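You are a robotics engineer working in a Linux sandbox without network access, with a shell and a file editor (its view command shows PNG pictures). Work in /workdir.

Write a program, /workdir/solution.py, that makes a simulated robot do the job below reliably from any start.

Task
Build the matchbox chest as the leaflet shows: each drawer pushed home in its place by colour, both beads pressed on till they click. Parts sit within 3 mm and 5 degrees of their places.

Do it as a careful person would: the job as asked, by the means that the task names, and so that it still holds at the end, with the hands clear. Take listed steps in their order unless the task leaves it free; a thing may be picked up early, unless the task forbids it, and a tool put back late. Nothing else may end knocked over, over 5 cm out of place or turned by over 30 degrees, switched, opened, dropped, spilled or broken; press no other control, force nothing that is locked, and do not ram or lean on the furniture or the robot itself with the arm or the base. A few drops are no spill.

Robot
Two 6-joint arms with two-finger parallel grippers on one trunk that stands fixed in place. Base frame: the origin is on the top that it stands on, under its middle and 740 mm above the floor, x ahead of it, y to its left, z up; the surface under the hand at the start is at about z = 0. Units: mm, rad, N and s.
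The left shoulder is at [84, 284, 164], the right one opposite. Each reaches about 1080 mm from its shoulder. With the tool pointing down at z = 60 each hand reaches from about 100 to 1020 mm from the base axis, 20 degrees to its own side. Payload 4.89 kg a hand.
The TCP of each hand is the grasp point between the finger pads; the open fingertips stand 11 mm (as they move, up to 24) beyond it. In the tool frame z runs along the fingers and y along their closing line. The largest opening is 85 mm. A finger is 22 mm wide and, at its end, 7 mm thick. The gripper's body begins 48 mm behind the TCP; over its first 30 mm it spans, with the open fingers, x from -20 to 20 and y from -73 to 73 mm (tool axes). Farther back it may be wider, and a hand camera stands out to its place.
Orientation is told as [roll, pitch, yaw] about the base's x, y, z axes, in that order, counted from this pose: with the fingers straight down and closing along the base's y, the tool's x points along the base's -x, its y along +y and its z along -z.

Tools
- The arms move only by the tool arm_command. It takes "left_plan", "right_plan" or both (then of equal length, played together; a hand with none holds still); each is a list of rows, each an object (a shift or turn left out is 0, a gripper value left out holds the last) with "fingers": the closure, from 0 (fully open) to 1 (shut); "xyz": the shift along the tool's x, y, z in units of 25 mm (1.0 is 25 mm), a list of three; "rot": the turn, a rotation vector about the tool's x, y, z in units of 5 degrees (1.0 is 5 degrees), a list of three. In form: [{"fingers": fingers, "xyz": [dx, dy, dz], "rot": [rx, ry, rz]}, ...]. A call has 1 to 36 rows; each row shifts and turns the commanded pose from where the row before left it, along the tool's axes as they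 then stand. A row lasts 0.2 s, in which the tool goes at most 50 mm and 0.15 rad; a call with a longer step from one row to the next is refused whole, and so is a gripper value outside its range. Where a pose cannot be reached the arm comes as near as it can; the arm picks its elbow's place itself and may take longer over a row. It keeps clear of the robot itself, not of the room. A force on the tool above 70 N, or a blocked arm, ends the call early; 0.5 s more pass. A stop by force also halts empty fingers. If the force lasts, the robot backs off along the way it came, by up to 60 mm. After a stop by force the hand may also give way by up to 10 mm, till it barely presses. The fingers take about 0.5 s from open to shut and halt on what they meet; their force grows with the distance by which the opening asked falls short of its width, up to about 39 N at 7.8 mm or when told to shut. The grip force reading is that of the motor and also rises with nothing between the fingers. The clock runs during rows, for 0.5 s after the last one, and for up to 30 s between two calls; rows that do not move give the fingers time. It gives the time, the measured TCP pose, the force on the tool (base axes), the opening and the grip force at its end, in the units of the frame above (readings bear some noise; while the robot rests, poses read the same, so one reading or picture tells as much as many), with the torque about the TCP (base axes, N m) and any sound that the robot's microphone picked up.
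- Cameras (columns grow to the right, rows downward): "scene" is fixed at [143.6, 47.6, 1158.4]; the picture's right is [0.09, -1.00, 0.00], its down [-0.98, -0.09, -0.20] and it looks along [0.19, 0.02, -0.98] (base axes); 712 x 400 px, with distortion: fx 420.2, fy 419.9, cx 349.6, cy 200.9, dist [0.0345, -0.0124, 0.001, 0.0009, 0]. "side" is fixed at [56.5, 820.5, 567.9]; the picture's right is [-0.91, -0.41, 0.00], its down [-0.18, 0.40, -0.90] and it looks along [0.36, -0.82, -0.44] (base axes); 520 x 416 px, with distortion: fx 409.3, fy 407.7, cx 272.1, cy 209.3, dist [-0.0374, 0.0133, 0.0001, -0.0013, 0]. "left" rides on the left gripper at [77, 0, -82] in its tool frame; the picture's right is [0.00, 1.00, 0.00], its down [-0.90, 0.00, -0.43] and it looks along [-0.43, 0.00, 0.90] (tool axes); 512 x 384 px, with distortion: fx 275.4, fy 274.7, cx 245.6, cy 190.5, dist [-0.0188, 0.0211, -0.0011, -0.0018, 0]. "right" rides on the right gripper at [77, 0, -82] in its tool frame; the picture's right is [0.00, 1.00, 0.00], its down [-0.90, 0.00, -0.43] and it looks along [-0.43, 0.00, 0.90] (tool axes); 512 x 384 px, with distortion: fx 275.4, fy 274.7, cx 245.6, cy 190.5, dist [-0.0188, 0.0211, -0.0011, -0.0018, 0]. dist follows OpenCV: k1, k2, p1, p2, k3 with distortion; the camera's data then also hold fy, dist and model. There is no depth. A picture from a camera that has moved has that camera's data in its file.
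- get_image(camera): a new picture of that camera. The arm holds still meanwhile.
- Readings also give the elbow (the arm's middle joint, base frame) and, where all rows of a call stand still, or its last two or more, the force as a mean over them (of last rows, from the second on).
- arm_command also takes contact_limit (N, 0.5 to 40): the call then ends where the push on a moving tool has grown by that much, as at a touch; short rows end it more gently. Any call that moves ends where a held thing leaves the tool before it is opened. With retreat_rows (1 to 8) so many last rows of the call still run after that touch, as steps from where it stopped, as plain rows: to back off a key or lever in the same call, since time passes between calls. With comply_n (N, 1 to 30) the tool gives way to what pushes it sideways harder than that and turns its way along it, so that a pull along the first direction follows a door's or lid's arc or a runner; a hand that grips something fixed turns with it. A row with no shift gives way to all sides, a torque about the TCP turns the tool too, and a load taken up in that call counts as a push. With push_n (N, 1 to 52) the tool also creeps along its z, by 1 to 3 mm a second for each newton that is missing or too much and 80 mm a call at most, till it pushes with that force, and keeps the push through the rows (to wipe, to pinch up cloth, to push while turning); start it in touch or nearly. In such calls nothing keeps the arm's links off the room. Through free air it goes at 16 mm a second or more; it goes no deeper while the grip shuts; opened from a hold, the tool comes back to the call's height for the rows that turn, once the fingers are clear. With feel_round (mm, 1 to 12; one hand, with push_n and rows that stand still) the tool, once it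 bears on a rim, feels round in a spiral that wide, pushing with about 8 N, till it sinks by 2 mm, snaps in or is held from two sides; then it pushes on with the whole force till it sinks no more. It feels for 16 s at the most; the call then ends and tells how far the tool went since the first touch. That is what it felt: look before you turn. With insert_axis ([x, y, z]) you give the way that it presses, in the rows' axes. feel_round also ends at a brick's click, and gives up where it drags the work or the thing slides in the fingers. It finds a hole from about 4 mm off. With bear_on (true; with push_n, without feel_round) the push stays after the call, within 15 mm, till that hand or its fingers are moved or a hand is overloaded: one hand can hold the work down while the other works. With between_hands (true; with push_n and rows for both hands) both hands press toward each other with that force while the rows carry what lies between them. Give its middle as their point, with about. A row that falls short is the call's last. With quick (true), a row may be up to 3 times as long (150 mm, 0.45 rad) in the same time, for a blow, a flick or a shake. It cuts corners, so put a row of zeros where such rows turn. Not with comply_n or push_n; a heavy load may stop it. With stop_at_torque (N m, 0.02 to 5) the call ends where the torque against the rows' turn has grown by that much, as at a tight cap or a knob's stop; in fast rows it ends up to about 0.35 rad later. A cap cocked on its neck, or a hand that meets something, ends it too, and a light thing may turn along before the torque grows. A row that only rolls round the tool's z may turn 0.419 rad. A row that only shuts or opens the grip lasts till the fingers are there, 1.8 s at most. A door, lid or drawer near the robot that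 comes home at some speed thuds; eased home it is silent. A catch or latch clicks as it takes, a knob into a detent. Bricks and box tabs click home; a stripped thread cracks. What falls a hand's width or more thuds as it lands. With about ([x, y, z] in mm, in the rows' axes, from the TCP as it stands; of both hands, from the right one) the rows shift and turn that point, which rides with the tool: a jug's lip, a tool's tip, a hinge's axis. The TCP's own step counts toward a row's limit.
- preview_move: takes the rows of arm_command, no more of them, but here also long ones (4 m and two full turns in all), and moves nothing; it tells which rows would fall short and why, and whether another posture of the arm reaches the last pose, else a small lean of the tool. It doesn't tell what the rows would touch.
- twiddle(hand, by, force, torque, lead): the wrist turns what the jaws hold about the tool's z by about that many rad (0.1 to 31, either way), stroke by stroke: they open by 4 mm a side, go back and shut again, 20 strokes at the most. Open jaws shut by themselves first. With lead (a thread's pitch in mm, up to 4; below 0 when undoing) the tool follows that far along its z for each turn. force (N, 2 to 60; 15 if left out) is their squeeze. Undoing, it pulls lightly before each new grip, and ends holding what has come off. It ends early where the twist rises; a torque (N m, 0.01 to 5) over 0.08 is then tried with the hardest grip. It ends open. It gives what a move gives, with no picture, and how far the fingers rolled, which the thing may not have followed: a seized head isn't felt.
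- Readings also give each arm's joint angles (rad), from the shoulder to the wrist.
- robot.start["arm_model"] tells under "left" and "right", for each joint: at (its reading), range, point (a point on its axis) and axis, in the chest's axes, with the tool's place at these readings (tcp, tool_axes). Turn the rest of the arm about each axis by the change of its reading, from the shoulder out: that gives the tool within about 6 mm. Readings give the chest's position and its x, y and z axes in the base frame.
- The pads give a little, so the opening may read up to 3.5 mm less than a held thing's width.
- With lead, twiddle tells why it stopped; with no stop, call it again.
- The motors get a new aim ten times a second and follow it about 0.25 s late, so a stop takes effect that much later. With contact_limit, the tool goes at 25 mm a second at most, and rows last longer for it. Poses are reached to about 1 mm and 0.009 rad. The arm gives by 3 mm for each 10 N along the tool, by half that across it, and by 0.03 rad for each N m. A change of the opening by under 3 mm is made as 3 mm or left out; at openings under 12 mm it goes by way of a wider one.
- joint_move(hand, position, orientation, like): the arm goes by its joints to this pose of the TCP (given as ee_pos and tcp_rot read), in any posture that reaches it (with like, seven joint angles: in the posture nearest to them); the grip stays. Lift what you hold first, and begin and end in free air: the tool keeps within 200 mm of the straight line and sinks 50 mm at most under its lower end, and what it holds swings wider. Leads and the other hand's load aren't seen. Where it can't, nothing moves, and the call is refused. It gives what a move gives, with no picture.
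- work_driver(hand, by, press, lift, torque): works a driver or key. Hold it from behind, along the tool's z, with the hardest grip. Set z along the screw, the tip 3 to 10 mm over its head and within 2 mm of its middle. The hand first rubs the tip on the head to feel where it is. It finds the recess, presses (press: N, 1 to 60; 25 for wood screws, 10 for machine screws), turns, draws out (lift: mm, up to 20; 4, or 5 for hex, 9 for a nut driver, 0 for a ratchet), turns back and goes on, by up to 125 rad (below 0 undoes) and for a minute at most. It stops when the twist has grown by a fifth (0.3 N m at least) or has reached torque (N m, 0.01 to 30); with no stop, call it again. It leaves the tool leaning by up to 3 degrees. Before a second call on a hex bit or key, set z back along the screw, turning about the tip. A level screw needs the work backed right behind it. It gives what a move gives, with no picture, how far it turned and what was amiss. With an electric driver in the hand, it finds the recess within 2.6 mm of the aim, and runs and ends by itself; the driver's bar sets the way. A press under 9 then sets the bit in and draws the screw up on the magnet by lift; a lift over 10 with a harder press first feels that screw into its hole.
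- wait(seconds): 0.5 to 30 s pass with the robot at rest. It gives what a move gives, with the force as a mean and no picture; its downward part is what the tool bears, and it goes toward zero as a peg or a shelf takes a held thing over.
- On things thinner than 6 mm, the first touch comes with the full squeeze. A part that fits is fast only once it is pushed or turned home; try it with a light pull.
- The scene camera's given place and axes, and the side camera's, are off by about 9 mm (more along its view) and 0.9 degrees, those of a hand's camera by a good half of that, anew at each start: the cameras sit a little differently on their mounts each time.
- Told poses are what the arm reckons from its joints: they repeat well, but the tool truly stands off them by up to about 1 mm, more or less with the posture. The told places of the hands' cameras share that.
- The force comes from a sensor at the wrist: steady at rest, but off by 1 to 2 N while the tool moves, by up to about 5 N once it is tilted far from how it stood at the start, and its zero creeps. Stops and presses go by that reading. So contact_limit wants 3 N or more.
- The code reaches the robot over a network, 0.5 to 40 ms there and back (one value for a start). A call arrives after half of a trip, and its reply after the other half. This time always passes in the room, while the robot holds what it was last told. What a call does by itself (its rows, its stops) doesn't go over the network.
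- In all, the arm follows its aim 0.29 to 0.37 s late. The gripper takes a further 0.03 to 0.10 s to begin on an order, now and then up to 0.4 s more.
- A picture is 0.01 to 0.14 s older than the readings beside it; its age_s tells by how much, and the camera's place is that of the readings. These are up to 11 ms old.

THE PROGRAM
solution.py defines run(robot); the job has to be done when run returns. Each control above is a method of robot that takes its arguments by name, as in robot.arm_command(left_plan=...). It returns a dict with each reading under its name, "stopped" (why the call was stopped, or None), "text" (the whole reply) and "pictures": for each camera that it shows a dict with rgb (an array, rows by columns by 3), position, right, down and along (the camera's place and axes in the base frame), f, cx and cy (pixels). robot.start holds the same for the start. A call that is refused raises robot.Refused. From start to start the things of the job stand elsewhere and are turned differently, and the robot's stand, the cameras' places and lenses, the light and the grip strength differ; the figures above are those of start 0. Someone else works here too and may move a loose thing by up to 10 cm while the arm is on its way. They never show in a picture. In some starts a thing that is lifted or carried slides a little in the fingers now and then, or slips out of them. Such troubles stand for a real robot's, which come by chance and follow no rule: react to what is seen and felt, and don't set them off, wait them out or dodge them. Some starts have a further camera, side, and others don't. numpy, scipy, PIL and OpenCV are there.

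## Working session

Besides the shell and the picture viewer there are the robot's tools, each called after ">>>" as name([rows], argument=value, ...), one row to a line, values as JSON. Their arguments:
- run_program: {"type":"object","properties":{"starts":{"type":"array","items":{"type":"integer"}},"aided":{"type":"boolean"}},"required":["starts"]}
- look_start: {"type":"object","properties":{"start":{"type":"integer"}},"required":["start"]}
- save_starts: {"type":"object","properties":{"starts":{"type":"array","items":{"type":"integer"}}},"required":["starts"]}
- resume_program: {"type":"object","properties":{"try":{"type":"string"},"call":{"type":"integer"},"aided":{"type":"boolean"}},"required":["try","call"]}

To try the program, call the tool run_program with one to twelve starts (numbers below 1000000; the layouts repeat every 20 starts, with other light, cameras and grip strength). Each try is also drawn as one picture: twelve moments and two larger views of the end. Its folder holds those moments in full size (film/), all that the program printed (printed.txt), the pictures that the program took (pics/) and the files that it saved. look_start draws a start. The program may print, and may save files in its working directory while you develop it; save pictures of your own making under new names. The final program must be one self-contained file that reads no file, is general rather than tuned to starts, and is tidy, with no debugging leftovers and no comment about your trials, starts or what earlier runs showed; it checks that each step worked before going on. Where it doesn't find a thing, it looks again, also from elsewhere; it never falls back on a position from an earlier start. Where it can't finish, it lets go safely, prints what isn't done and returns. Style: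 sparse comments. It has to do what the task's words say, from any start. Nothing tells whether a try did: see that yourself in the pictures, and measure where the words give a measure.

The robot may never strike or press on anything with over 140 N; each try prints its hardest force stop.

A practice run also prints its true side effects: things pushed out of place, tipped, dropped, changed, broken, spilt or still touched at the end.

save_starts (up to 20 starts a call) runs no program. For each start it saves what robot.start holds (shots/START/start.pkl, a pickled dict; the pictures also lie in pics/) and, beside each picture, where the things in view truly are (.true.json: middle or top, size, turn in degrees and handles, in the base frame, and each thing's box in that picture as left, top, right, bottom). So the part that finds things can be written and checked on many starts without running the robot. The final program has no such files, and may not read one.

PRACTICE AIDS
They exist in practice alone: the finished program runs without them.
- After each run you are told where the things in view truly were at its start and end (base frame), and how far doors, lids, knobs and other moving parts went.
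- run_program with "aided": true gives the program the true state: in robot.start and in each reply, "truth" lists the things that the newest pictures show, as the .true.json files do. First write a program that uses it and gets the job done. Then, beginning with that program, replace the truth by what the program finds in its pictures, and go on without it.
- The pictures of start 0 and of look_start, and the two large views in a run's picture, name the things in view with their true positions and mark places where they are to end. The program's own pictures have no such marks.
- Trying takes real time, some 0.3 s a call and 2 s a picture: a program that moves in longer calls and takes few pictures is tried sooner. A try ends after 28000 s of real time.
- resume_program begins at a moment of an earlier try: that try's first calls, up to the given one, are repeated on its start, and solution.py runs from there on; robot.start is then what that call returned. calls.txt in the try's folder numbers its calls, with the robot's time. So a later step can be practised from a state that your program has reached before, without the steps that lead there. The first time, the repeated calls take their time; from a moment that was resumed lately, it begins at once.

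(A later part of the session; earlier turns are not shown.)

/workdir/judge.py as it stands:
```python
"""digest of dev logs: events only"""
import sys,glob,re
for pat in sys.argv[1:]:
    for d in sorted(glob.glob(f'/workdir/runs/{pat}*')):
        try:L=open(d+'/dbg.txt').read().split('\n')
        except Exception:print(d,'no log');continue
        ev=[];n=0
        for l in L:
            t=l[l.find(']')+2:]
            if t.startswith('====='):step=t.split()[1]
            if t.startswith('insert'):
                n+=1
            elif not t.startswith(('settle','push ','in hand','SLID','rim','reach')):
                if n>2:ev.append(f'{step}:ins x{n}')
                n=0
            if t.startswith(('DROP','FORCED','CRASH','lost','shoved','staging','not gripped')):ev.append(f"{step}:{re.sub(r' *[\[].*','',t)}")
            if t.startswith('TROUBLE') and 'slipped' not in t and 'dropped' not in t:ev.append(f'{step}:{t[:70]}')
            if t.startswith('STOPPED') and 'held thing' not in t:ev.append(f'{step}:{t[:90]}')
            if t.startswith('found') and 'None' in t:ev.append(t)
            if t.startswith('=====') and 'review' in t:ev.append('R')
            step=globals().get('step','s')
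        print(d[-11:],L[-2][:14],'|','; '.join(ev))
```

>>> run_program(starts=[70,76,77,78,79,80,81,82,83,90,92,86])

```text
start 70: the program ran to its end; ended at 1227 s after 908 calls; force stops 0; side effects: none; picture: runs/035_start70/film.png
truly, at the start (base frame, mm): chest storey middle [474.0, 75.0, 26.0], turned -90.0 degrees; matchbox drawer middle [448.0, -257.0, 22.0], turned -139.0 degrees; matchbox drawer middle [439.0, -362.0, 22.0], turned -90.0 degrees; chest storey middle [376.0, 75.0, 26.0], turned -90.0 degrees; matchbox drawer middle [439.0, -481.0, 22.0], turned 93.0 degrees; matchbox drawer middle [332.0, -289.0, 22.0], turned -132.0 degrees; chest storey middle [203.0, 112.0, 23.0], turned -34.0 degrees; matchbox drawer middle [314.0, -362.0, 22.0], turned -90.0 degrees; matchbox drawer middle [335.0, -553.0, 18.0], turned -1.0 degrees; chest top middle [383.0, 233.0, 17.0], turned -160.0 degrees; crest middle [284.0, 225.0, 33.0], turned -90.0 degrees; corner bead middle [265.0, -99.0, 20.0], turned -102.0 degrees; corner bead middle [209.0, -149.0, 8.0], turned 123.0 degrees; chest kit leaflet middle [645.0, -134.0, 133.0], turned -92.0 degrees; chest plinth middle [389.0, -120.0, 68.0], turned -90.0 degrees; chest kit board middle [374.0, -120.0, 11.0], turned -90.0 degrees
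truly, at the end (base frame, mm): chest storey middle [390.0, -120.0, 65.0], turned -90.0 degrees; matchbox drawer middle [384.0, -146.0, 64.0], turned -90.0 degrees; matchbox drawer middle [384.0, -95.0, 91.0], turned -90.0 degrees; chest storey middle [390.0, -121.0, 92.0], turned -90.0 degrees; matchbox drawer middle [384.0, -96.0, 64.0], turned -90.0 degrees; matchbox drawer middle [384.0, -96.0, 37.0], turned -90.0 degrees; chest storey middle [390.0, -121.0, 38.0], turned -90.0 degrees; matchbox drawer middle [384.0, -146.0, 37.0], turned -90.0 degrees; matchbox drawer middle [384.0, -146.0, 91.0], turned -90.0 degrees; chest top middle [390.0, -121.0, 110.0], turned -90.0 degrees; crest middle [408.0, -121.0, 126.0], turned -90.0 degrees; corner bead middle [389.0, -63.0, 122.0], turned -131.0 degrees; corner bead middle [389.0, -178.0, 122.0], turned 122.0 degrees; beech block middle [284.0, -695.0, 14.0], turned -90.0 degrees; stain bottle middle [164.0, -682.0, 39.0], turned -90.0 degrees; wax brush middle [169.0, -762.0, 45.0], turned -90.0 degrees
storey 2: the storey slipped out of the fingers
The chest is built.

start 76: the program ran to its end; ended at 1123 s after 849 calls; force stops 0; side effects: none; picture: runs/035_start76/film.png
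truly, at the start (base frame, mm): chest storey middle [474.0, 75.0, 26.0], turned -90.0 degrees; matchbox drawer middle [452.0, -296.0, 22.0], turned 94.0 degrees; matchbox drawer middle [465.0, -382.0, 22.0], turned -122.0 degrees; chest storey middle [362.0, 101.0, 26.0], turned -1.0 degrees; matchbox drawer middle [339.0, -437.0, 22.0], turned -117.0 degrees; matchbox drawer middle [314.0, -270.0, 22.0], turned -90.0 degrees; chest storey middle [165.0, 33.0, 20.0], turned -133.0 degrees; matchbox drawer middle [314.0, -362.0, 22.0], turned -90.0 degrees; matchbox drawer middle [293.0, -530.0, 22.0], turned -120.0 degrees; chest top middle [427.0, 268.0, 17.0], turned 169.0 degrees; crest middle [284.0, 225.0, 33.0], turned -90.0 degrees; corner bead middle [198.0, -71.0, 8.0], turned -161.0 degrees; corner bead middle [270.0, -207.0, 20.0], turned 127.0 degrees; chest kit leaflet middle [639.0, -120.0, 133.0], turned -90.0 degrees; chest plinth middle [389.0, -120.0, 68.0], turned -90.0 degrees; chest kit board middle [374.0, -120.0, 11.0], turned -90.0 degrees
truly, at the end (base frame, mm): chest storey middle [390.0, -121.0, 65.0], turned -90.0 degrees; matchbox drawer middle [384.0, -145.0, 64.0], turned -90.0 degrees; matchbox drawer middle [384.0, -96.0, 91.0], turned -90.0 degrees; chest storey middle [390.0, -121.0, 92.0], turned -90.0 degrees; matchbox drawer middle [384.0, -96.0, 64.0], turned -90.0 degrees; matchbox drawer middle [384.0, -95.0, 37.0], turned -90.0 degrees; chest storey middle [390.0, -121.0, 38.0], turned -90.0 degrees; matchbox drawer middle [384.0, -145.0, 37.0], turned -90.0 degrees; matchbox drawer middle [384.0, -146.0, 91.0], turned -90.0 degrees; chest top middle [390.0, -121.0, 110.0], turned -90.0 degrees; crest middle [408.0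, -121.0, 126.0], turned -90.0 degrees; corner bead middle [389.0, -178.0, 122.0], turned 160.0 degrees; corner bead middle [389.0, -63.0, 122.0], turned 98.0 degrees; beech block middle [284.0, -695.0, 14.0], turned -90.0 degrees; stain bottle middle [164.0, -682.0, 39.0], turned -90.0 degrees; wax brush middle [169.0, -762.0, 45.0], turned -90.0 degrees
The chest is built.

start 77: the program ran to its end; ended at 1326 s after 1040 calls; force stops 0; side effects: none; picture: runs/035_start77/film.png
truly, at the start (base frame, mm): chest storey middle [474.0, 125.0, 26.0], turned -90.0 degrees; matchbox drawer middle [384.0, -194.0, 22.0], turned 114.0 degrees; matchbox drawer middle [402.0, -305.0, 22.0], turned 54.0 degrees; chest storey middle [384.0, 123.0, 26.0], turned 86.0 degrees; matchbox drawer middle [395.0, -430.0, 22.0], turned -13.0 degrees; matchbox drawer middle [277.0, -175.0, 22.0], turned 176.0 degrees; chest storey middle [228.0, 77.0, 26.0], turned -67.0 degrees; matchbox drawer middle [233.0, -266.0, 22.0], turned -36.0 degrees; matchbox drawer middle [289.0, -402.0, 22.0], turned 111.0 degrees; chest top middle [450.0, 363.0, 14.0], turned -163.0 degrees; crest middle [284.0, 275.0, 33.0], turned -90.0 degrees; corner bead middle [201.0, -19.0, 8.0], turned -68.0 degrees; corner bead middle [200.0, -91.0, 8.0], turned 65.0 degrees; chest kit leaflet middle [646.0, -26.0, 133.0], turned -89.0 degrees; chest plinth middle [389.0, -70.0, 68.0], turned -90.0 degrees; chest kit board middle [374.0, -70.0, 11.0], turned -90.0 degrees
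truly, at the end (base frame, mm): chest storey middle [390.0, -70.0, 92.0], turned -90.0 degrees; matchbox drawer middle [384.0, -95.0, 64.0], turned -90.0 degrees; matchbox drawer middle [384.0, -95.0, 37.0], turned -90.0 degrees; chest storey middle [390.0, -70.0, 65.0], turned -90.0 degrees; matchbox drawer middle [384.0, -95.0, 91.0], turned -90.0 degrees; matchbox drawer middle [384.0, -45.0, 37.0], turned -90.0 degrees; chest storey middle [390.0, -70.0, 38.0], turned -90.0 degrees; matchbox drawer middle [384.0, -45.0, 91.0], turned -90.0 degrees; matchbox drawer middle [384.0, -46.0, 64.0], turned -90.0 degrees; chest top middle [390.0, -70.0, 110.0], turned -90.0 degrees; crest middle [408.0, -71.0, 126.0], turned -90.0 degrees; corner bead middle [389.0, -12.0, 122.0], turned -101.0 degrees; corner bead middle [389.0, -127.0, 122.0], turned 33.0 degrees; beech block middle [284.0, -645.0, 14.0], turned -90.0 degrees; stain bottle middle [164.0, -632.0, 39.0], turned -90.0 degrees; wax brush middle [169.0, -712.0, 45.0], turned -90.0 degrees
green drawer of storey 1: the green drawer doesn't sit in the fingers as it should
green drawer of storey 1: the green drawer slipped out of the fingers
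The chest is built.

start 78: the program ran to its end; ended at 1198 s after 934 calls; force stops 0; side effects: none; picture: runs/035_start78/film.png
truly, at the start (base frame, mm): chest storey middle [474.0, 75.0, 26.0], turned -90.0 degrees; matchbox drawer middle [481.0, -233.0, 22.0], turned 135.0 degrees; matchbox drawer middle [421.0, -385.0, 22.0], turned 80.0 degrees; chest storey middle [376.0, 75.0, 26.0], turned -90.0 degrees; matchbox drawer middle [446.0, -484.0, 22.0], turned -161.0 degrees; matchbox drawer middle [313.0, -253.0, 22.0], turned 134.0 degrees; chest storey middle [162.0, 20.0, 20.0], turned -33.0 degrees; matchbox drawer middle [314.0, -362.0, 22.0], turned -90.0 degrees; matchbox drawer middle [280.0, -463.0, 22.0], turned -156.0 degrees; chest top middle [397.0, 231.0, 17.0], turned -90.0 degrees; crest middle [284.0, 225.0, 33.0], turned -90.0 degrees; corner bead middle [203.0, -84.0, 8.0], turned 62.0 degrees; corner bead middle [165.0, -141.0, 8.0], turned -21.0 degrees; chest kit leaflet middle [646.0, -9.0, 133.0], turned -91.0 degrees; chest plinth middle [389.0, -120.0, 68.0], turned -90.0 degrees; chest kit board middle [374.0, -120.0, 11.0], turned -90.0 degrees
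truly, at the end (base frame, mm): chest storey middle [390.0, -120.0, 65.0], turned -90.0 degrees; matchbox drawer middle [384.0, -95.0, 37.0], turned -90.0 degrees; matchbox drawer middle [384.0, -95.0, 91.0], turned -90.0 degrees; chest storey middle [390.0, -120.0, 92.0], turned -90.0 degrees; matchbox drawer middle [384.0, -95.0, 64.0], turned -90.0 degrees; matchbox drawer middle [384.0, -145.0, 64.0], turned -90.0 degrees; chest storey middle [390.0, -120.0, 38.0], turned -90.0 degrees; matchbox drawer middle [384.0, -144.0, 37.0], turned -90.0 degrees; matchbox drawer middle [384.0, -145.0, 91.0], turned -90.0 degrees; chest top middle [390.0, -120.0, 110.0], turned -90.0 degrees; crest middle [408.0, -120.0, 126.0], turned -90.0 degrees; corner bead middle [389.0, -177.0, 122.0], turned 67.0 degrees; corner bead middle [389.0, -62.0, 122.0], turned -52.0 degrees; beech block middle [284.0, -695.0, 14.0], turned -90.0 degrees; oil bottle middle [97.0, -762.0, 36.0], turned -90.0 degrees; rubbing cork middle [19.0, -682.0, 31.0], turned -90.0 degrees
storey 2: the storey slipped out of the fingers
The chest is built.

start 79: the program ran to its end; ended at 1265 s after 993 calls; force stops 0; side effects: none; picture: runs/035_start79/film.png
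truly, at the start (base frame, mm): chest storey middle [436.0, 136.0, 26.0], turned -81.0 degrees; matchbox drawer middle [442.0, -190.0, 22.0], turned -170.0 degrees; matchbox drawer middle [376.0, -319.0, 22.0], turned 158.0 degrees; chest storey middle [326.0, 125.0, 26.0], turned -90.0 degrees; matchbox drawer middle [373.0, -416.0, 22.0], turned 126.0 degrees; matchbox drawer middle [275.0, -193.0, 22.0], turned -96.0 degrees; chest storey middle [128.0, 196.0, 21.0], turned 140.0 degrees; matchbox drawer middle [264.0, -355.0, 22.0], turned 162.0 degrees; matchbox drawer middle [273.0, -478.0, 22.0], turned -34.0 degrees; chest top middle [430.0, 297.0, 17.0], turned 161.0 degrees; crest middle [234.0, 275.0, 33.0], turned -90.0 degrees; corner bead middle [182.0, -66.0, 20.0], turned -135.0 degrees; corner bead middle [186.0, -130.0, 20.0], turned -134.0 degrees; chest kit leaflet middle [598.0, -87.0, 133.0], turned -91.0 degrees; chest plinth middle [339.0, -70.0, 68.0], turned -90.0 degrees; chest kit board middle [324.0, -70.0, 11.0], turned -90.0 degrees
truly, at the end (base frame, mm): chest storey middle [340.0, -70.0, 65.0], turned -90.0 degrees; matchbox drawer middle [333.0, -95.0, 64.0], turned -90.0 degrees; matchbox drawer middle [334.0, -45.0, 91.0], turned -90.0 degrees; chest storey middle [340.0, -70.0, 38.0], turned -90.0 degrees; matchbox drawer middle [333.0, -45.0, 64.0], turned -90.0 degrees; matchbox drawer middle [334.0, -45.0, 37.0], turned -90.0 degrees; chest storey middle [340.0, -70.0, 92.0], turned -90.0 degrees; matchbox drawer middle [334.0, -95.0, 37.0], turned -90.0 degrees; matchbox drawer middle [334.0, -95.0, 91.0], turned -90.0 degrees; chest top middle [340.0, -69.0, 110.0], turned -90.0 degrees; crest middle [358.0, -69.0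, 126.0], turned -90.0 degrees; corner bead middle [339.0, -127.0, 122.0], turned 161.0 degrees; corner bead middle [339.0, -12.0, 122.0], turned -163.0 degrees; beech block middle [234.0, -645.0, 14.0], turned -90.0 degrees; stain bottle middle [114.0, -632.0, 39.0], turned -90.0 degrees; match carton middle [629.0, -670.0, 25.0], turned -85.0 degrees
green drawer of storey 3: the green drawer slipped out of the fingers
The chest is built.

start 80: the program ran to its end; ended at 1082 s after 828 calls; force stops 0; side effects: none; picture: runs/035_start80/film.png
truly, at the start (base frame, mm): chest storey middle [483.0, 49.0, 26.0], turned 107.0 degrees; matchbox drawer middle [464.0, -279.0, 22.0], turned -56.0 degrees; matchbox drawer middle [439.0, -362.0, 22.0], turned -90.0 degrees; chest storey middle [376.0, 75.0, 26.0], turned -90.0 degrees; matchbox drawer middle [390.0, -463.0, 22.0], turned -170.0 degrees; matchbox drawer middle [326.0, -284.0, 22.0], turned -147.0 degrees; chest storey middle [240.0, 102.0, 26.0], turned -75.0 degrees; matchbox drawer middle [314.0, -362.0, 22.0], turned -90.0 degrees; matchbox drawer middle [286.0, -448.0, 22.0], turned 144.0 degrees; chest top middle [462.0, 228.0, 17.0], turned -23.0 degrees; crest middle [284.0, 225.0, 33.0], turned -90.0 degrees; corner bead middle [254.0, -15.0, 20.0], turned -165.0 degrees; corner bead middle [195.0, -88.0, 8.0], turned -40.0 degrees; chest kit leaflet middle [642.0, -137.0, 133.0], turned -91.0 degrees; chest plinth middle [389.0, -120.0, 68.0], turned -90.0 degrees; chest kit board middle [374.0, -120.0, 11.0], turned -90.0 degrees
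truly, at the end (base frame, mm): chest storey middle [390.0, -120.0, 92.0], turned -90.0 degrees; matchbox drawer middle [384.0, -144.0, 64.0], turned -90.0 degrees; matchbox drawer middle [384.0, -94.0, 91.0], turned -90.0 degrees; chest storey middle [390.0, -120.0, 65.0], turned -90.0 degrees; matchbox drawer middle [384.0, -95.0, 64.0], turned -90.0 degrees; matchbox drawer middle [384.0, -94.0, 37.0], turned -90.0 degrees; chest storey middle [390.0, -120.0, 38.0], turned -90.0 degrees; matchbox drawer middle [384.0, -145.0, 37.0], turned -90.0 degrees; matchbox drawer middle [384.0, -144.0, 91.0], turned -90.0 degrees; chest top middle [390.0, -120.0, 110.0], turned -90.0 degrees; crest middle [408.0, -119.0, 126.0], turned -90.0 degrees; corner bead middle [389.0, -62.0, 122.0], turned -164.0 degrees; corner bead middle [389.0, -177.0, 122.0], turned -101.0 degrees; beech block middle [284.0, -695.0, 14.0], turned -90.0 degrees; stain bottle middle [164.0, -682.0, 39.0], turned -90.0 degrees; wax brush middle [169.0, -762.0, 45.0], turned -90.0 degrees
The chest is built.

start 81: the program ran to its end; ended at 1219 s after 923 calls; force stops 0; side effects: none; picture: runs/035_start81/film.png
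truly, at the start (base frame, mm): chest storey middle [493.0, 41.0, 26.0], turned 93.0 degrees; matchbox drawer middle [476.0, -288.0, 22.0], turned -156.0 degrees; matchbox drawer middle [439.0, -362.0, 22.0], turned -90.0 degrees; chest storey middle [376.0, 75.0, 26.0], turned -90.0 degrees; matchbox drawer middle [409.0, -427.0, 22.0], turned 95.0 degrees; matchbox drawer middle [314.0, -270.0, 22.0], turned -90.0 degrees; chest storey middle [248.0, 40.0, 26.0], turned 38.0 degrees; matchbox drawer middle [315.0, -386.0, 22.0], turned 88.0 degrees; matchbox drawer middle [340.0, -520.0, 22.0], turned 77.0 degrees; chest top middle [391.0, 260.0, 17.0], turned -88.0 degrees; crest middle [284.0, 225.0, 33.0], turned -90.0 degrees; corner bead middle [190.0, -124.0, 8.0], turned -82.0 degrees; corner bead middle [293.0, -197.0, 20.0], turned -65.0 degrees; chest kit leaflet middle [646.0, -113.0, 133.0], turned -91.0 degrees; chest plinth middle [389.0, -120.0, 68.0], turned -90.0 degrees; chest kit board middle [374.0, -120.0, 11.0], turned -90.0 degrees
truly, at the end (base frame, mm): chest storey middle [390.0, -120.0, 92.0], turned -90.0 degrees; matchbox drawer middle [384.0, -95.0, 37.0], turned -90.0 degrees; matchbox drawer middle [384.0, -95.0, 91.0], turned -90.0 degrees; chest storey middle [390.0, -120.0, 38.0], turned -90.0 degrees; matchbox drawer middle [384.0, -145.0, 91.0], turned -90.0 degrees; matchbox drawer middle [383.0, -146.0, 64.0], turned -90.0 degrees; chest storey middle [389.0, -120.0, 65.0], turned -90.0 degrees; matchbox drawer middle [384.0, -145.0, 37.0], turned -90.0 degrees; matchbox drawer middle [383.0, -95.0, 64.0], turned -90.0 degrees; chest top middle [390.0, -120.0, 110.0], turned -90.0 degrees; crest middle [408.0, -121.0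, 126.0], turned -90.0 degrees; corner bead middle [389.0, -177.0, 122.0], turned -111.0 degrees; corner bead middle [389.0, -62.0, 122.0], turned -96.0 degrees; beech block middle [284.0, -695.0, 14.0], turned -90.0 degrees; stain bottle middle [164.0, -682.0, 39.0], turned -90.0 degrees
The chest is built.

start 82: the program ran to its end; ended at 774 s after 530 calls; force stops 0; side effects: none; picture: runs/035_start82/film.png
truly, at the start (base frame, mm): chest storey middle [474.0, 75.0, 26.0], turned -90.0 degrees; matchbox drawer middle [487.0, -244.0, 22.0], turned -173.0 degrees; matchbox drawer middle [442.0, -420.0, 22.0], turned 142.0 degrees; chest storey middle [354.0, 87.0, 26.0], turned -32.0 degrees; matchbox drawer middle [456.0, -509.0, 22.0], turned 88.0 degrees; matchbox drawer middle [325.0, -255.0, 22.0], turned -101.0 degrees; chest storey middle [177.0, 92.0, 21.0], turned 0.0 degrees; matchbox drawer middle [292.0, -337.0, 22.0], turned 139.0 degrees; matchbox drawer middle [253.0, -457.0, 22.0], turned -89.0 degrees; chest top middle [482.0, 292.0, 17.0], turned -164.0 degrees; crest middle [284.0, 225.0, 33.0], turned -90.0 degrees; corner bead middle [189.0, -72.0, 8.0], turned -11.0 degrees; corner bead middle [203.0, -190.0, 8.0], turned 89.0 degrees; chest kit leaflet middle [642.0, -93.0, 133.0], turned -90.0 degrees; chest plinth middle [389.0, -120.0, 68.0], turned -90.0 degrees; chest kit board middle [374.0, -120.0, 11.0], turned -90.0 degrees
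truly, at the end (base frame, mm): chest storey middle [389.0, -120.0, 92.0], turned -90.0 degrees; matchbox drawer middle [487.0, -244.0, 22.0], turned -173.0 degrees; matchbox drawer middle [442.0, -420.0, 22.0], turned 142.0 degrees; chest storey middle [390.0, -120.0, 65.0], turned -90.0 degrees; matchbox drawer middle [456.0, -509.0, 22.0], turned 88.0 degrees; matchbox drawer middle [325.0, -255.0, 22.0], turned -101.0 degrees; chest storey middle [390.0, -120.0, 38.0], turned -90.0 degrees; matchbox drawer middle [292.0, -337.0, 22.0], turned 139.0 degrees; matchbox drawer middle [253.0, -457.0, 22.0], turned -89.0 degrees; chest top middle [408.0, -21.0, 73.0], turned -100.0 degrees; crest middle [284.0, 225.0, 33.0], turned -90.0 degrees; corner bead middle [189.0, -72.0, 8.0], turned -11.0 degrees; corner bead middle [203.0, -190.0, 8.0], turned 89.0 degrees; beech block middle [284.0, -695.0, 14.0], turned -90.0 degrees; stain bottle middle [164.0, -682.0, 39.0], turned -90.0 degrees
top: the top slipped out of the fingers
top: a top is not to be seen
Not done: top, left bead, right bead, crest, blue drawer of storey 1, green drawer of storey 1, red drawer of storey 2, blue drawer of storey 2, green drawer of storey 3, red drawer of storey 3.

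start 83: the program ran to its end; ended at 1100 s after 819 calls; force stops 0; side effects: none; picture: runs/035_start83/film.png
truly, at the start (base frame, mm): chest storey middle [474.0, 75.0, 26.0], turned -90.0 degrees; matchbox drawer middle [422.0, -270.0, 22.0], turned -113.0 degrees; matchbox drawer middle [467.0, -378.0, 22.0], turned -172.0 degrees; chest storey middle [351.0, 59.0, 26.0], turned 163.0 degrees; matchbox drawer middle [376.0, -529.0, 22.0], turned 149.0 degrees; matchbox drawer middle [288.0, -234.0, 22.0], turned 14.0 degrees; chest storey middle [190.0, 107.0, 22.0], turned -152.0 degrees; matchbox drawer middle [314.0, -362.0, 22.0], turned -90.0 degrees; matchbox drawer middle [293.0, -490.0, 22.0], turned 2.0 degrees; chest top middle [421.0, 283.0, 17.0], turned 65.0 degrees; crest middle [284.0, 225.0, 33.0], turned -90.0 degrees; corner bead middle [187.0, -93.0, 8.0], turned 94.0 degrees; corner bead middle [244.0, -174.0, 20.0], turned -4.0 degrees; chest kit leaflet middle [639.0, -120.0, 133.0], turned -90.0 degrees; chest plinth middle [389.0, -120.0, 68.0], turned -90.0 degrees; chest kit board middle [374.0, -120.0, 11.0], turned -90.0 degrees
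truly, at the end (base frame, mm): chest storey middle [390.0, -120.0, 92.0], turned -90.0 degrees; matchbox drawer middle [384.0, -145.0, 64.0], turned -90.0 degrees; matchbox drawer middle [383.0, -95.0, 91.0], turned -89.0 degrees; chest storey middle [390.0, -120.0, 65.0], turned -90.0 degrees; matchbox drawer middle [384.0, -145.0, 91.0], turned -90.0 degrees; matchbox drawer middle [384.0, -95.0, 37.0], turned -90.0 degrees; chest storey middle [390.0, -120.0, 38.0], turned -90.0 degrees; matchbox drawer middle [384.0, -145.0, 37.0], turned -90.0 degrees; matchbox drawer middle [384.0, -95.0, 64.0], turned -90.0 degrees; chest top middle [390.0, -120.0, 110.0], turned -90.0 degrees; crest middle [408.0, -120.0, 126.0], turned -90.0 degrees; corner bead middle [389.0, -177.0, 122.0], turned -170.0 degrees; corner bead middle [389.0, -62.0, 122.0], turned -34.0 degrees; beech block middle [284.0, -695.0, 14.0], turned -90.0 degrees; stain bottle middle [164.0, -682.0, 39.0], turned -90.0 degrees; wax brush middle [169.0, -762.0, 45.0], turned -90.0 degrees
The chest is built.

start 90: the program ran to its end; ended at 1242 s after 929 calls; force stops 0; side effects: none; picture: runs/035_start90/film.png
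truly, at the start (base frame, mm): chest storey middle [474.0, 75.0, 26.0], turned -90.0 degrees; matchbox drawer middle [448.0, -257.0, 22.0], turned -139.0 degrees; matchbox drawer middle [439.0, -362.0, 22.0], turned -90.0 degrees; chest storey middle [376.0, 75.0, 26.0], turned -90.0 degrees; matchbox drawer middle [439.0, -481.0, 22.0], turned 93.0 degrees; matchbox drawer middle [332.0, -289.0, 22.0], turned -132.0 degrees; chest storey middle [203.0, 112.0, 23.0], turned -34.0 degrees; matchbox drawer middle [314.0, -362.0, 22.0], turned -90.0 degrees; matchbox drawer middle [335.0, -553.0, 18.0], turned -1.0 degrees; chest top middle [383.0, 233.0, 17.0], turned -160.0 degrees; crest middle [284.0, 225.0, 33.0], turned -90.0 degrees; corner bead middle [265.0, -99.0, 20.0], turned -102.0 degrees; corner bead middle [209.0, -149.0, 8.0], turned 123.0 degrees; chest kit leaflet middle [645.0, -134.0, 133.0], turned -92.0 degrees; chest plinth middle [389.0, -120.0, 68.0], turned -90.0 degrees; chest kit board middle [374.0, -120.0, 11.0], turned -90.0 degrees
truly, at the end (base frame, mm): chest storey middle [390.0, -119.0, 92.0], turned -90.0 degrees; matchbox drawer middle [384.0, -144.0, 64.0], turned -89.0 degrees; matchbox drawer middle [384.0, -94.0, 91.0], turned -90.0 degrees; chest storey middle [390.0, -119.0, 65.0], turned -90.0 degrees; matchbox drawer middle [384.0, -94.0, 64.0], turned -90.0 degrees; matchbox drawer middle [383.0, -95.0, 37.0], turned -90.0 degrees; chest storey middle [390.0, -120.0, 38.0], turned -90.0 degrees; matchbox drawer middle [384.0, -145.0, 37.0], turned -90.0 degrees; matchbox drawer middle [383.0, -144.0, 91.0], turned -89.0 degrees; chest top middle [390.0, -120.0, 110.0], turned -90.0 degrees; crest middle [408.0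, -120.0, 126.0], turned -90.0 degrees; corner bead middle [389.0, -62.0, 122.0], turned -132.0 degrees; corner bead middle [389.0, -177.0, 122.0], turned 118.0 degrees; beech block middle [284.0, -695.0, 14.0], turned -90.0 degrees; stain bottle middle [164.0, -682.0, 39.0], turned -90.0 degrees; wax brush middle [169.0, -762.0, 45.0], turned -90.0 degrees
top: the top slipped out of the fingers
The chest is built.

start 92: the program ran to its end; ended at 1119 s after 923 calls; force stops 0; side effects: none; picture: runs/035_start92/film.png
truly, at the start (base frame, mm): chest storey middle [423.0, -27.0, 26.0], turned -91.0 degrees; matchbox drawer middle [390.0, -260.0, 22.0], turned 12.0 degrees; matchbox drawer middle [389.0, -362.0, 22.0], turned -90.0 degrees; chest storey middle [326.0, 75.0, 26.0], turned -90.0 degrees; matchbox drawer middle [425.0, -497.0, 22.0], turned 43.0 degrees; matchbox drawer middle [249.0, -245.0, 22.0], turned -127.0 degrees; chest storey middle [148.0, 117.0, 22.0], turned -133.0 degrees; matchbox drawer middle [269.0, -340.0, 22.0], turned 176.0 degrees; matchbox drawer middle [272.0, -529.0, 22.0], turned 89.0 degrees; chest top middle [342.0, 261.0, 17.0], turned -47.0 degrees; crest middle [234.0, 225.0, 33.0], turned -90.0 degrees; corner bead middle [142.0, -45.0, 9.0], turned -2.0 degrees; corner bead middle [130.0, -168.0, 8.0], turned 149.0 degrees; chest kit leaflet middle [589.0, -120.0, 133.0], turned -90.0 degrees; chest plinth middle [339.0, -120.0, 68.0], turned -90.0 degrees; chest kit board middle [324.0, -120.0, 11.0], turned -90.0 degrees
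truly, at the end (base frame, mm): chest storey middle [340.0, -121.0, 92.0], turned -90.0 degrees; matchbox drawer middle [334.0, -145.0, 64.0], turned -90.0 degrees; matchbox drawer middle [334.0, -96.0, 91.0], turned -90.0 degrees; chest storey middle [340.0, -121.0, 38.0], turned -90.0 degrees; matchbox drawer middle [334.0, -146.0, 91.0], turned -90.0 degrees; matchbox drawer middle [334.0, -95.0, 37.0], turned -90.0 degrees; chest storey middle [340.0, -121.0, 65.0], turned -90.0 degrees; matchbox drawer middle [334.0, -146.0, 37.0], turned -90.0 degrees; matchbox drawer middle [334.0, -96.0, 64.0], turned -90.0 degrees; chest top middle [340.0, -121.0, 110.0], turned -90.0 degrees; crest middle [358.0, -121.0, 126.0], turned -90.0 degrees; corner bead middle [339.0, -178.0, 122.0], turned -51.0 degrees; corner bead middle [339.0, -63.0, 122.0], turned 89.0 degrees; beech block middle [234.0, -695.0, 14.0], turned -90.0 degrees; stain bottle middle [114.0, -682.0, 39.0], turned -90.0 degrees; burnisher middle [39.0, -682.0, 39.0], turned -90.0 degrees
The chest is built.

start 86: the program ran to its end; ended at 1228 s after 999 calls; force stops 0; side effects: none; picture: runs/035_start86/film.png
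truly, at the start (base frame, mm): chest storey middle [424.0, 75.0, 26.0], turned -90.0 degrees; matchbox drawer middle [428.0, -226.0, 22.0], turned 108.0 degrees; matchbox drawer middle [341.0, -379.0, 22.0], turned -159.0 degrees; chest storey middle [326.0, 75.0, 26.0], turned -90.0 degrees; matchbox drawer middle [389.0, -454.0, 22.0], turned -90.0 degrees; matchbox drawer middle [257.0, -188.0, 22.0], turned -180.0 degrees; chest storey middle [114.0, 122.0, 20.0], turned 153.0 degrees; matchbox drawer middle [237.0, -289.0, 22.0], turned -38.0 degrees; matchbox drawer middle [228.0, -489.0, 22.0], turned -123.0 degrees; chest top middle [433.0, 295.0, 17.0], turned 163.0 degrees; crest middle [234.0, 225.0, 33.0], turned -90.0 degrees; corner bead middle [209.0, -26.0, 20.0], turned 71.0 degrees; corner bead middle [179.0, -109.0, 20.0], turned -170.0 degrees; chest kit leaflet middle [598.0, -137.0, 133.0], turned -89.0 degrees; chest plinth middle [339.0, -120.0, 68.0], turned -90.0 degrees; chest kit board middle [324.0, -120.0, 11.0], turned -90.0 degrees
truly, at the end (base frame, mm): chest storey middle [340.0, -121.0, 92.0], turned -90.0 degrees; matchbox drawer middle [334.0, -96.0, 37.0], turned -90.0 degrees; matchbox drawer middle [334.0, -146.0, 37.0], turned -90.0 degrees; chest storey middle [340.0, -121.0, 38.0], turned -90.0 degrees; matchbox drawer middle [334.0, -96.0, 64.0], turned -90.0 degrees; matchbox drawer middle [334.0, -145.0, 64.0], turned -90.0 degrees; chest storey middle [340.0, -121.0, 65.0], turned -90.0 degrees; matchbox drawer middle [334.0, -95.0, 91.0], turned -90.0 degrees; matchbox drawer middle [334.0, -146.0, 91.0], turned -90.0 degrees; chest top middle [340.0, -121.0, 110.0], turned -90.0 degrees; crest middle [358.0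, -121.0, 126.0], turned -90.0 degrees; corner bead middle [339.0, -63.0, 122.0], turned 69.0 degrees; corner bead middle [339.0, -178.0, 122.0], turned 129.0 degrees; beech block middle [234.0, -695.0, 14.0], turned -90.0 degrees; stain bottle middle [114.0, -682.0, 39.0], turned -90.0 degrees; wax brush middle [119.0, -762.0, 45.0], turned -90.0 degrees
The chest is built.
```

```bash
cd /workdir; python3 judge.py 035; grep -h " lift " runs/035*/dbg.txt | sed 's/.*lift//' | awk '{gsub(/[][]/," "); if ($3+0>40) print}' | head; sed -n '/===== 3/,$p' runs/035_start82/dbg.txt | grep -v " reach " | cut -c1-150 | head -40
```

```text
035_start70 [908 1227s p16 | 1:DROP storey; 1:ins x4; 10:staging blue drawer right; R
035_start76 [849 1123s p15 | 1:lost storey; R
035_start77 [1040 1326s p1 | 8:ins x5; 8:TROUBLE the green drawer doesn't sit in the fingers as it should; 8:staging green drawer right; 8:DROP green drawer; 10:staging blue drawer right; R
035_start78 [934 1198s p16 | 1:DROP storey; 9:staging red drawer right; 10:staging blue drawer right; R
035_start79 [993 1265s p17 | 3:ins x4; 9:staging red drawer right; 11:DROP green drawer; R; R
035_start80 [828 1082s p14 | 5:lost bead; R
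035_start81 [923 1219s p16 | 7:lost blue drawer; 8:staging blue drawer right; 11:staging green drawer right; R
035_start82 [530 774s p144 | 3:DROP top; found again top None; 3:TROUBLE a top is not to be seen; 3:TROUBLE a top is not to be seen; 3:TROUBLE a top is not to be seen; 3:TROUBLE a top is not to be seen
035_start83 [819 1100s p14 | 11:lost green drawer; R
035_start86 [999 1228s p15 | 4:ins x3; 8:staging blue drawer right; 11:staging green drawer right; 12:staging red drawer right; R
035_start90 [929 1242s p17 | 3:DROP top; 3:DROP top; 10:staging blue drawer right; R
035_start92 [923 1119s p14 | 2:ins x3; 5:staging bead left; R
   -1.   0. 101. 
[215 288s p54] ===== 3 top
[221 299s p56] best top [(0.98), (0.56)]
[221 299s p56] examined top [481.7 291.9  17. ] y-164 t0 0.98 2
[223 299s p56] plan left cost 0.0 73 [-164.    0.   -0.] [-90.  -0.   0.]
[223 299s p56] chest [ 389.02 -120.36   12.04] -0.04 0.57
[223 299s p56] support [-0.02 -0.02 -0.  ] -0.05 0.3
[227 309s p57] hover top [ 0.02 -0.2  -0.26] [0.33 0.06] 0.92
[230 314s p57] down [ 0.09 -0.1  -0.14] [0.2 0.  0. ]
[232 317s p57] grab top 59 58.8
[233 318s p57] lift [-1. -0. 35.]
[235 322s p57] STOPPED stopped in row 17 (left hand): the held thing left the tool; the commanded pose is now the measured one
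[235 322s p57] DROP top [385.4 -80.2 147.6] y-90 t0 49.6
[235 322s p57] TROUBLE the top slipped out of the fingers
[246 331s p60] chest [ 389.03 -122.33   11.41] -0.21 0.12
[246 331s p60] verify top 0.0 [-0.07 -0.49 -3.78] 1.1 0.01
[260 355s p64] best top [(0.08), (0.04)]
[260 355s p64] best top [(0.09), (0.01)]
[260 355s p64] best top [(0.08), (0.05)]
[260 355s p64] best top [(0.08), (0.01)]
[260 355s p64] best top [(0.1), (0.09)]
[260 355s p64] best top [(0.1), (0.02)]
[260 355s p64] best top [(0.1), (0.07)]
[260 355s p64] best top [(0.1), (0.02)]
[260 355s p64] best top [(0.05), (0.03)]
[260 355s p64] best top [(0.08), (0.0)]
[313 440s p80] best top [(0.12), (0.09)]
[313 440s p80] best top [(0.12), (0.1)]
[313 440s p80] best top [(0.12), (0.08)]
[313 440s p80] best top [(0.13), (0.09)]
[313 440s p80] best top [(0.12), (0.09)]
[313 440s p80] found again top None
[366 527s p96] best top [(0.09), (0.09)]
[366 527s p96] best top [(0.09), (0.09)]
[366 527s p96] best top [(0.09), (0.07)]
[366 527s p96] best top [(0.09), (0.08)]
[366 527s p96] best top [(0.1), (0.09)]
[366 527s p96] TROUBLE a top is not to be seen
[418 604s p112] best top [(0.14), (0.1)]
[418 604s p112] best top [(0.1), (0.09)]
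[418 604s p112] best top [(0.13), (0.12)]
```

View /workdir/runs/035_start82/film.png

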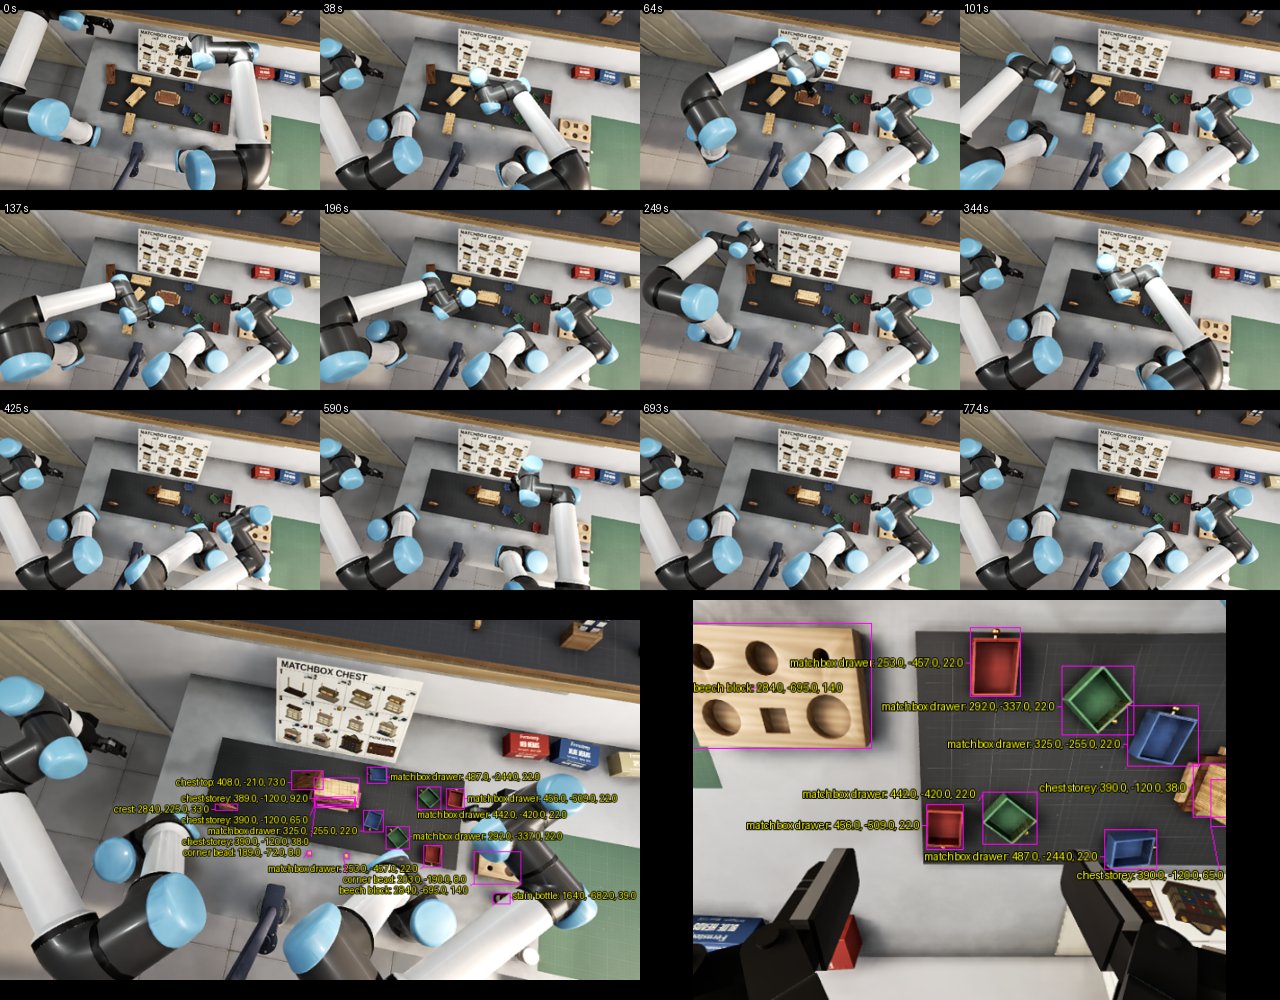

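```bash
cd /workdir && ls && wc -l src/* && cat mk.sh && cat src/d_world.py
```

```text
ba.py
base.py
cal0_left.npy
cal0_right.npy
crop.py
dev.py
e1.py
e2.py
e3.py
e4.py
ed.py
explore1.py
explore2.py
explore3.py
explore4.py
explore5.py
explore6.py
geo.py
judge.py
lay.py
mk.sh
mont.py
pics
rs.py
runs
shots
show.sh
solution.py
src
start0
stats.py
t1.py
t10.py
t11.py
t12.py
t13.py
t14.py
t15.py
t16.py
t17.py
t18.py
t19.py
t2.py
t20.py
t21.py
t22.py
t23.py
t24.py
t25.py
t26.py
t27.py
t28.py
t29.py
t3.py
t30.py
t31.py
t32.py
t33.py
t34.py
t35.py
t36.py
t37.py
t38.py
t39.py
t4.py
t40.py
t41.py
t42.py
t43.py
t44.py
t45.py
t46.py
t47.py
t48.py
t49.py
t5.py
t50.py
t6.py
t7.py
t8.py
t9.py
tidy.py
tr.py
v
x
x.sh
  165 src/a_geo.py
  106 src/b_parts.py
  312 src/c_vision.py
  163 src/d_world.py
   58 src/dev_collect.py
  256 src/e_arm.py
   78 src/f_grips.py
  697 src/g_task.py
   58 src/z_dev.py
 1893 total
#!/bin/bash
cd /workdir
if [ "$1" = final ]; then cat src/[a-g]_*.py | grep -v '#DEV' > solution.py; else cat src/[a-g]_*.py src/z_dev.py > solution.py; fi
python3 -c "import solution" && wc -l solution.py


# ---------------------------------------------------------------- what stands where

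BASES = {"left": np.array([60.0, 420.0]), "right": np.array([60.0, -420.0])}
TRUNK = Shape([(solid, None) for solid in (lathe([(53, 0), (53, 92)]), box((-60, 79), 29, (87, 115)),
                                           box((-30, 45), 32, (0, 700)))], step=50)
PEDESTAL = Shape([(lathe([(78, 0), (78, 240)]), None)], step=50)
BOARD = Shape([(box((-165, 135), 420, (-BOARD_TOP, 0)), None)], step=50)  # these about the plinth
CRADLE = Shape([(box(45, 82, (0, 9)), None)], step=50)
STAND = Shape([(box(10, 22.5, (0, 8)), None)], step=50)
STAND_PLACE = shift(-105, 345)
BESIDE_BOARD = Shape([(box((-175, -35), (-700, -495), (-12, 18)), None),
                      (box((-400, -190), (-700, -530), (-12, 85)), None)], step=50)
WALL_AND_SHELF = Shape([(box((340, 700), 1500, (-12, 900)), None), (box((20, 340), 1500, (660, 900)), None)], step=500)
LEAFLET_WIDTH = 420.0
TOUCHY = 1.3  # a hand may come this much nearer to the board or the table than to other things


def separation(points, things, limit=30.0):
    """Distance from the points to the things, if under the limit."""
    least, low, high = limit, points.min(0) - limit, points.max(0) + limit
    for thing in things:
        corners = apply(thing.T, thing.shape.corners)
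        first, last = corners.min(0), corners.max(0)
        if (first < high).all() and (last > low).all():
            near = apply(inv(thing.T), points[((points > first - limit) & (points < last + limit)).all(1)])
            for solid in thing.shape.solids if len(near) else ():
                least = min(least, solid.distance(near).min() + TOUCHY * (thing.shape is BOARD))
    return least


class World:
    def __init__(self):
        self.plinth = Part("plinth", PLINTH, "brown")
        self.storeys = [Part("storey", STOREY, "wood") for _ in LEAFLET_ROWS]
        self.top = Part("top", TOP, "brown")
        self.crest = Part("crest", CREST, "warm")
        self.beads = [Part("bead", BEAD, "yellow") for _ in range(2)]
        self.drawers = [Part(f"{colour} drawer", DRAWER, colour) for row in LEAFLET_ROWS for colour in row]
        self.loose = [*self.storeys, self.top, *self.drawers, *self.beads, self.crest]
        self.robot = [Part("trunk", TRUNK, None, shift())]
        self.robot += [Part("arm", PEDESTAL, None, shift(*place)) for place in BASES.values()]
        self.fixed = []
        self.board = self.stand = self.leaflet = None

    def lay_out(self, cloud):
        """Place the board about the plinth, and the leaflet by the points seen behind it."""
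        plinth = self.plinth
        if plinth.T[0, 0] < 0:
            plinth.T = plinth.T @ turn("z", 180)
        plinth.placed = True
        self.board = shift(*plinth.T[:2, 3], BOARD_TOP) @ turn("z", heading(plinth.T))
        self.stand = Part("stand", STAND, None, self.board @ STAND_PLACE)
        back = plinth.T[0, 3] + 140
        cloud = cloud[(cloud[:, 0] > back) & (cloud[:, 0] < back + 190) & (cloud[:, 2] > 25) & (cloud[:, 2] < 260)]
        self.cloud = cloud  #DEV
        b, c, a, span = 0, 0, back + 10, self.board[1, 3] + np.array([-90, 90])
        if len(cloud) > 100:
            plane = least_squares(lambda x: cloud[:, 1:] @ x[:2] + x[2] - cloud[:, 0], [0, 0.5, a],
                                  loss="cauchy", f_scale=2)
            (b, c, a), span = plane.x, cloud[abs(plane.fun) < np.median(abs(plane.fun)) + 3, 1]
        ends = (*span, span.max() - LEAFLET_WIDTH, span.min() + LEAFLET_WIDTH)
        wedge = Solid([(a + b * y + c * z + deep, y, z) for y in (min(ends), max(ends))
                       for deep, z in ((-3.5, 0), (-3.5, 280), (200, 0))])
        self.leaflet = Part("leaflet", Shape([(wedge, None)], step=50), None, shift())
        self.fixed = [Part("board", shape, None, self.board) for shape in (BOARD, CRADLE, BESIDE_BOARD, WALL_AND_SHELF)]
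        self.fixed += [self.stand, self.leaflet]

    def others(self, part=None):
        return [other for other in (self.plinth, *self.loose) if other is not part and other.T is not None]

    def stack(self):
        return [part for part in self.others() if part.placed and part.shape in (PLINTH, STOREY, TOP)]

    def covered(self, part, points, margin=0.0):
        """Which points lie over or under the part's body."""
        level = np.concatenate([points[..., :2], np.full_like(points[..., :1], part.middle[2])], -1)
        return part.shape.solids[0].distance(apply(inv(part.T), level)) < margin

    def ground(self, points, others):
        """Height of what a thing would rest on at these points."""
        if self.board is None:
            return np.full(points.shape[:-1], BOARD_TOP)
        height = BOARD_TOP * self.covered(self.fixed[0], points)
        for other in others:
            if other.shape in (PLINTH, STOREY, TOP):
                top = apply(other.T, other.shape.solids[0].corners)[:, 2].max()
                height = np.maximum(height, top * self.covered(other, points, 0 if other.shape is PLINTH else -4))
        return height

    def open_ground(self, points, wide):
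        """Which points lie where a part may be: on or by the board, or on the table round it."""
        if self.board is None:
            return (abs(points[..., 1]) < 300) & (points[..., 0] < 560)
        x, y, _ = np.moveaxis(apply(inv(self.board), points), -1, 0)
        if not wide:
            return (abs(y) < 465) & (x < 190)
        return (abs(y) < 490) & (x < 240) & (self.leaflet.shape.solids[0].distance(points + 10 * Z) > 0)

    def rest(self, shape, xy, turned, others=()):
        """Pose of the shape when it lies at xy, turned so; over a step it tips."""
        T = shift(*xy) @ turned @ shift(*-shape.middle)
        points = apply(T, shape.skin)
        ground = self.ground(points, others)
        lift, tip = (ground - points[:, 2]).max(), np.zeros(3)
        if np.ptp(ground) > 0 and shape is not BEAD:
            levers = np.c_[np.ones(len(points)), points[:, :2] - xy]
            bounds = [(None, None), (-0.4, 0.4), (-0.4, 0.4)]
            lift, a, b = linprog([1, 0, 0], -levers, points[:, 2] - ground, bounds=bounds).x
            tip = np.array([b, -a, 0])
        return pose((*xy, lift), Rotation.from_rotvec(tip).as_matrix()) @ turned @ shift(*-shape.middle)

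    def best_of(self, part, guesses, views, give=(8, 8, 3, 5, 5, 10)):
        """Fit the part from each guess; give the best score and its pose."""
        others = self.others(part)
        spot = apply(guesses[0], [part.shape.middle])
        views = [v for v in views if v.project(spot)[1][0] and not v.hidden(spot)[0]]
        views = sorted(views, key=lambda v: norm(v.eye[:3, 3] - spot))[:7]
        trials = []
        for guess in guesses:
            if part.shape is BEAD:
                T, share = fit_bead(part, guess, views, others)
            else:
                T, share = fit(part, guess, views, others, (7, 3, 1.5), give)
            upside_down = part.shape is DRAWER and T[2, 2] < -0.5
            trials.append((share + 0.2 * evidence(part, T, views, others) - 0.15 * upside_down, T))
        dbg('best', part.name, sorted([round(t[0], 2) for t in trials])[::-1][:4])  #DEV
        return max(trials, key=lambda trial: trial[0])

    def find(self, part, views, tumbled=False):
        """Search the views for the part; sets its pose, or None."""
        part.T, cell, others, shape = None, 2.5, self.others(part), part.shape
        if shape is CREST:
            score, T = self.best_of(part, [self.board @ STAND_PLACE @ shift(z=1)], views, (2, 2, 1, 2, 2, 2))
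            if score > 0.35:
                part.T = T
                return True
        cells = np.moveaxis(np.mgrid[60:700:cell, -760:640:cell, :1], 0, -1)[:, :, 0]
        supports = others if tumbled else ()
        ground = self.ground(cells, supports)
        free = self.open_ground(cells, tumbled)
        for other in others:
            if other.colour == part.colour or shape is CREST and not other.placed:
                free &= ~self.covered(other, cells, 4)
        places = []
        for turns in shape.rests if tumbled and shape is not BEAD else shape.rests[:1]:
            body = apply(turns[0], shape.solids[0].corners - shape.middle)
            cells[..., 2] = ground - apply(turns[0], shape.corners - shape.middle)[:, 2].min()
            share = plan_view(part.colour, views, cells) * free
            places += [(cells[i, j, :2], yaw, turns) for i, j, yaw in footprints(share, body[:, :2], cell)[:3]]
        best = 0.4 if shape is DRAWER else 0.5
        for nudge in ((0, 0), (6, 0), (-6, 0), (0, 6), (0, -6)):
            for xy, yaw, turns in places:
                guesses = [self.rest(shape, xy + nudge, turn("z", yaw) @ turned, supports) for turned in turns]
                score, T = self.best_of(part, guesses, views)
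                if score > best and all(norm(apply(T, shape.middle) - other.middle) > 12 for other in others):
                    best, part.T = score + 0.05, T
                if best > 0.75:
                    break
            if part.T is not None:
                return True
        return False
```

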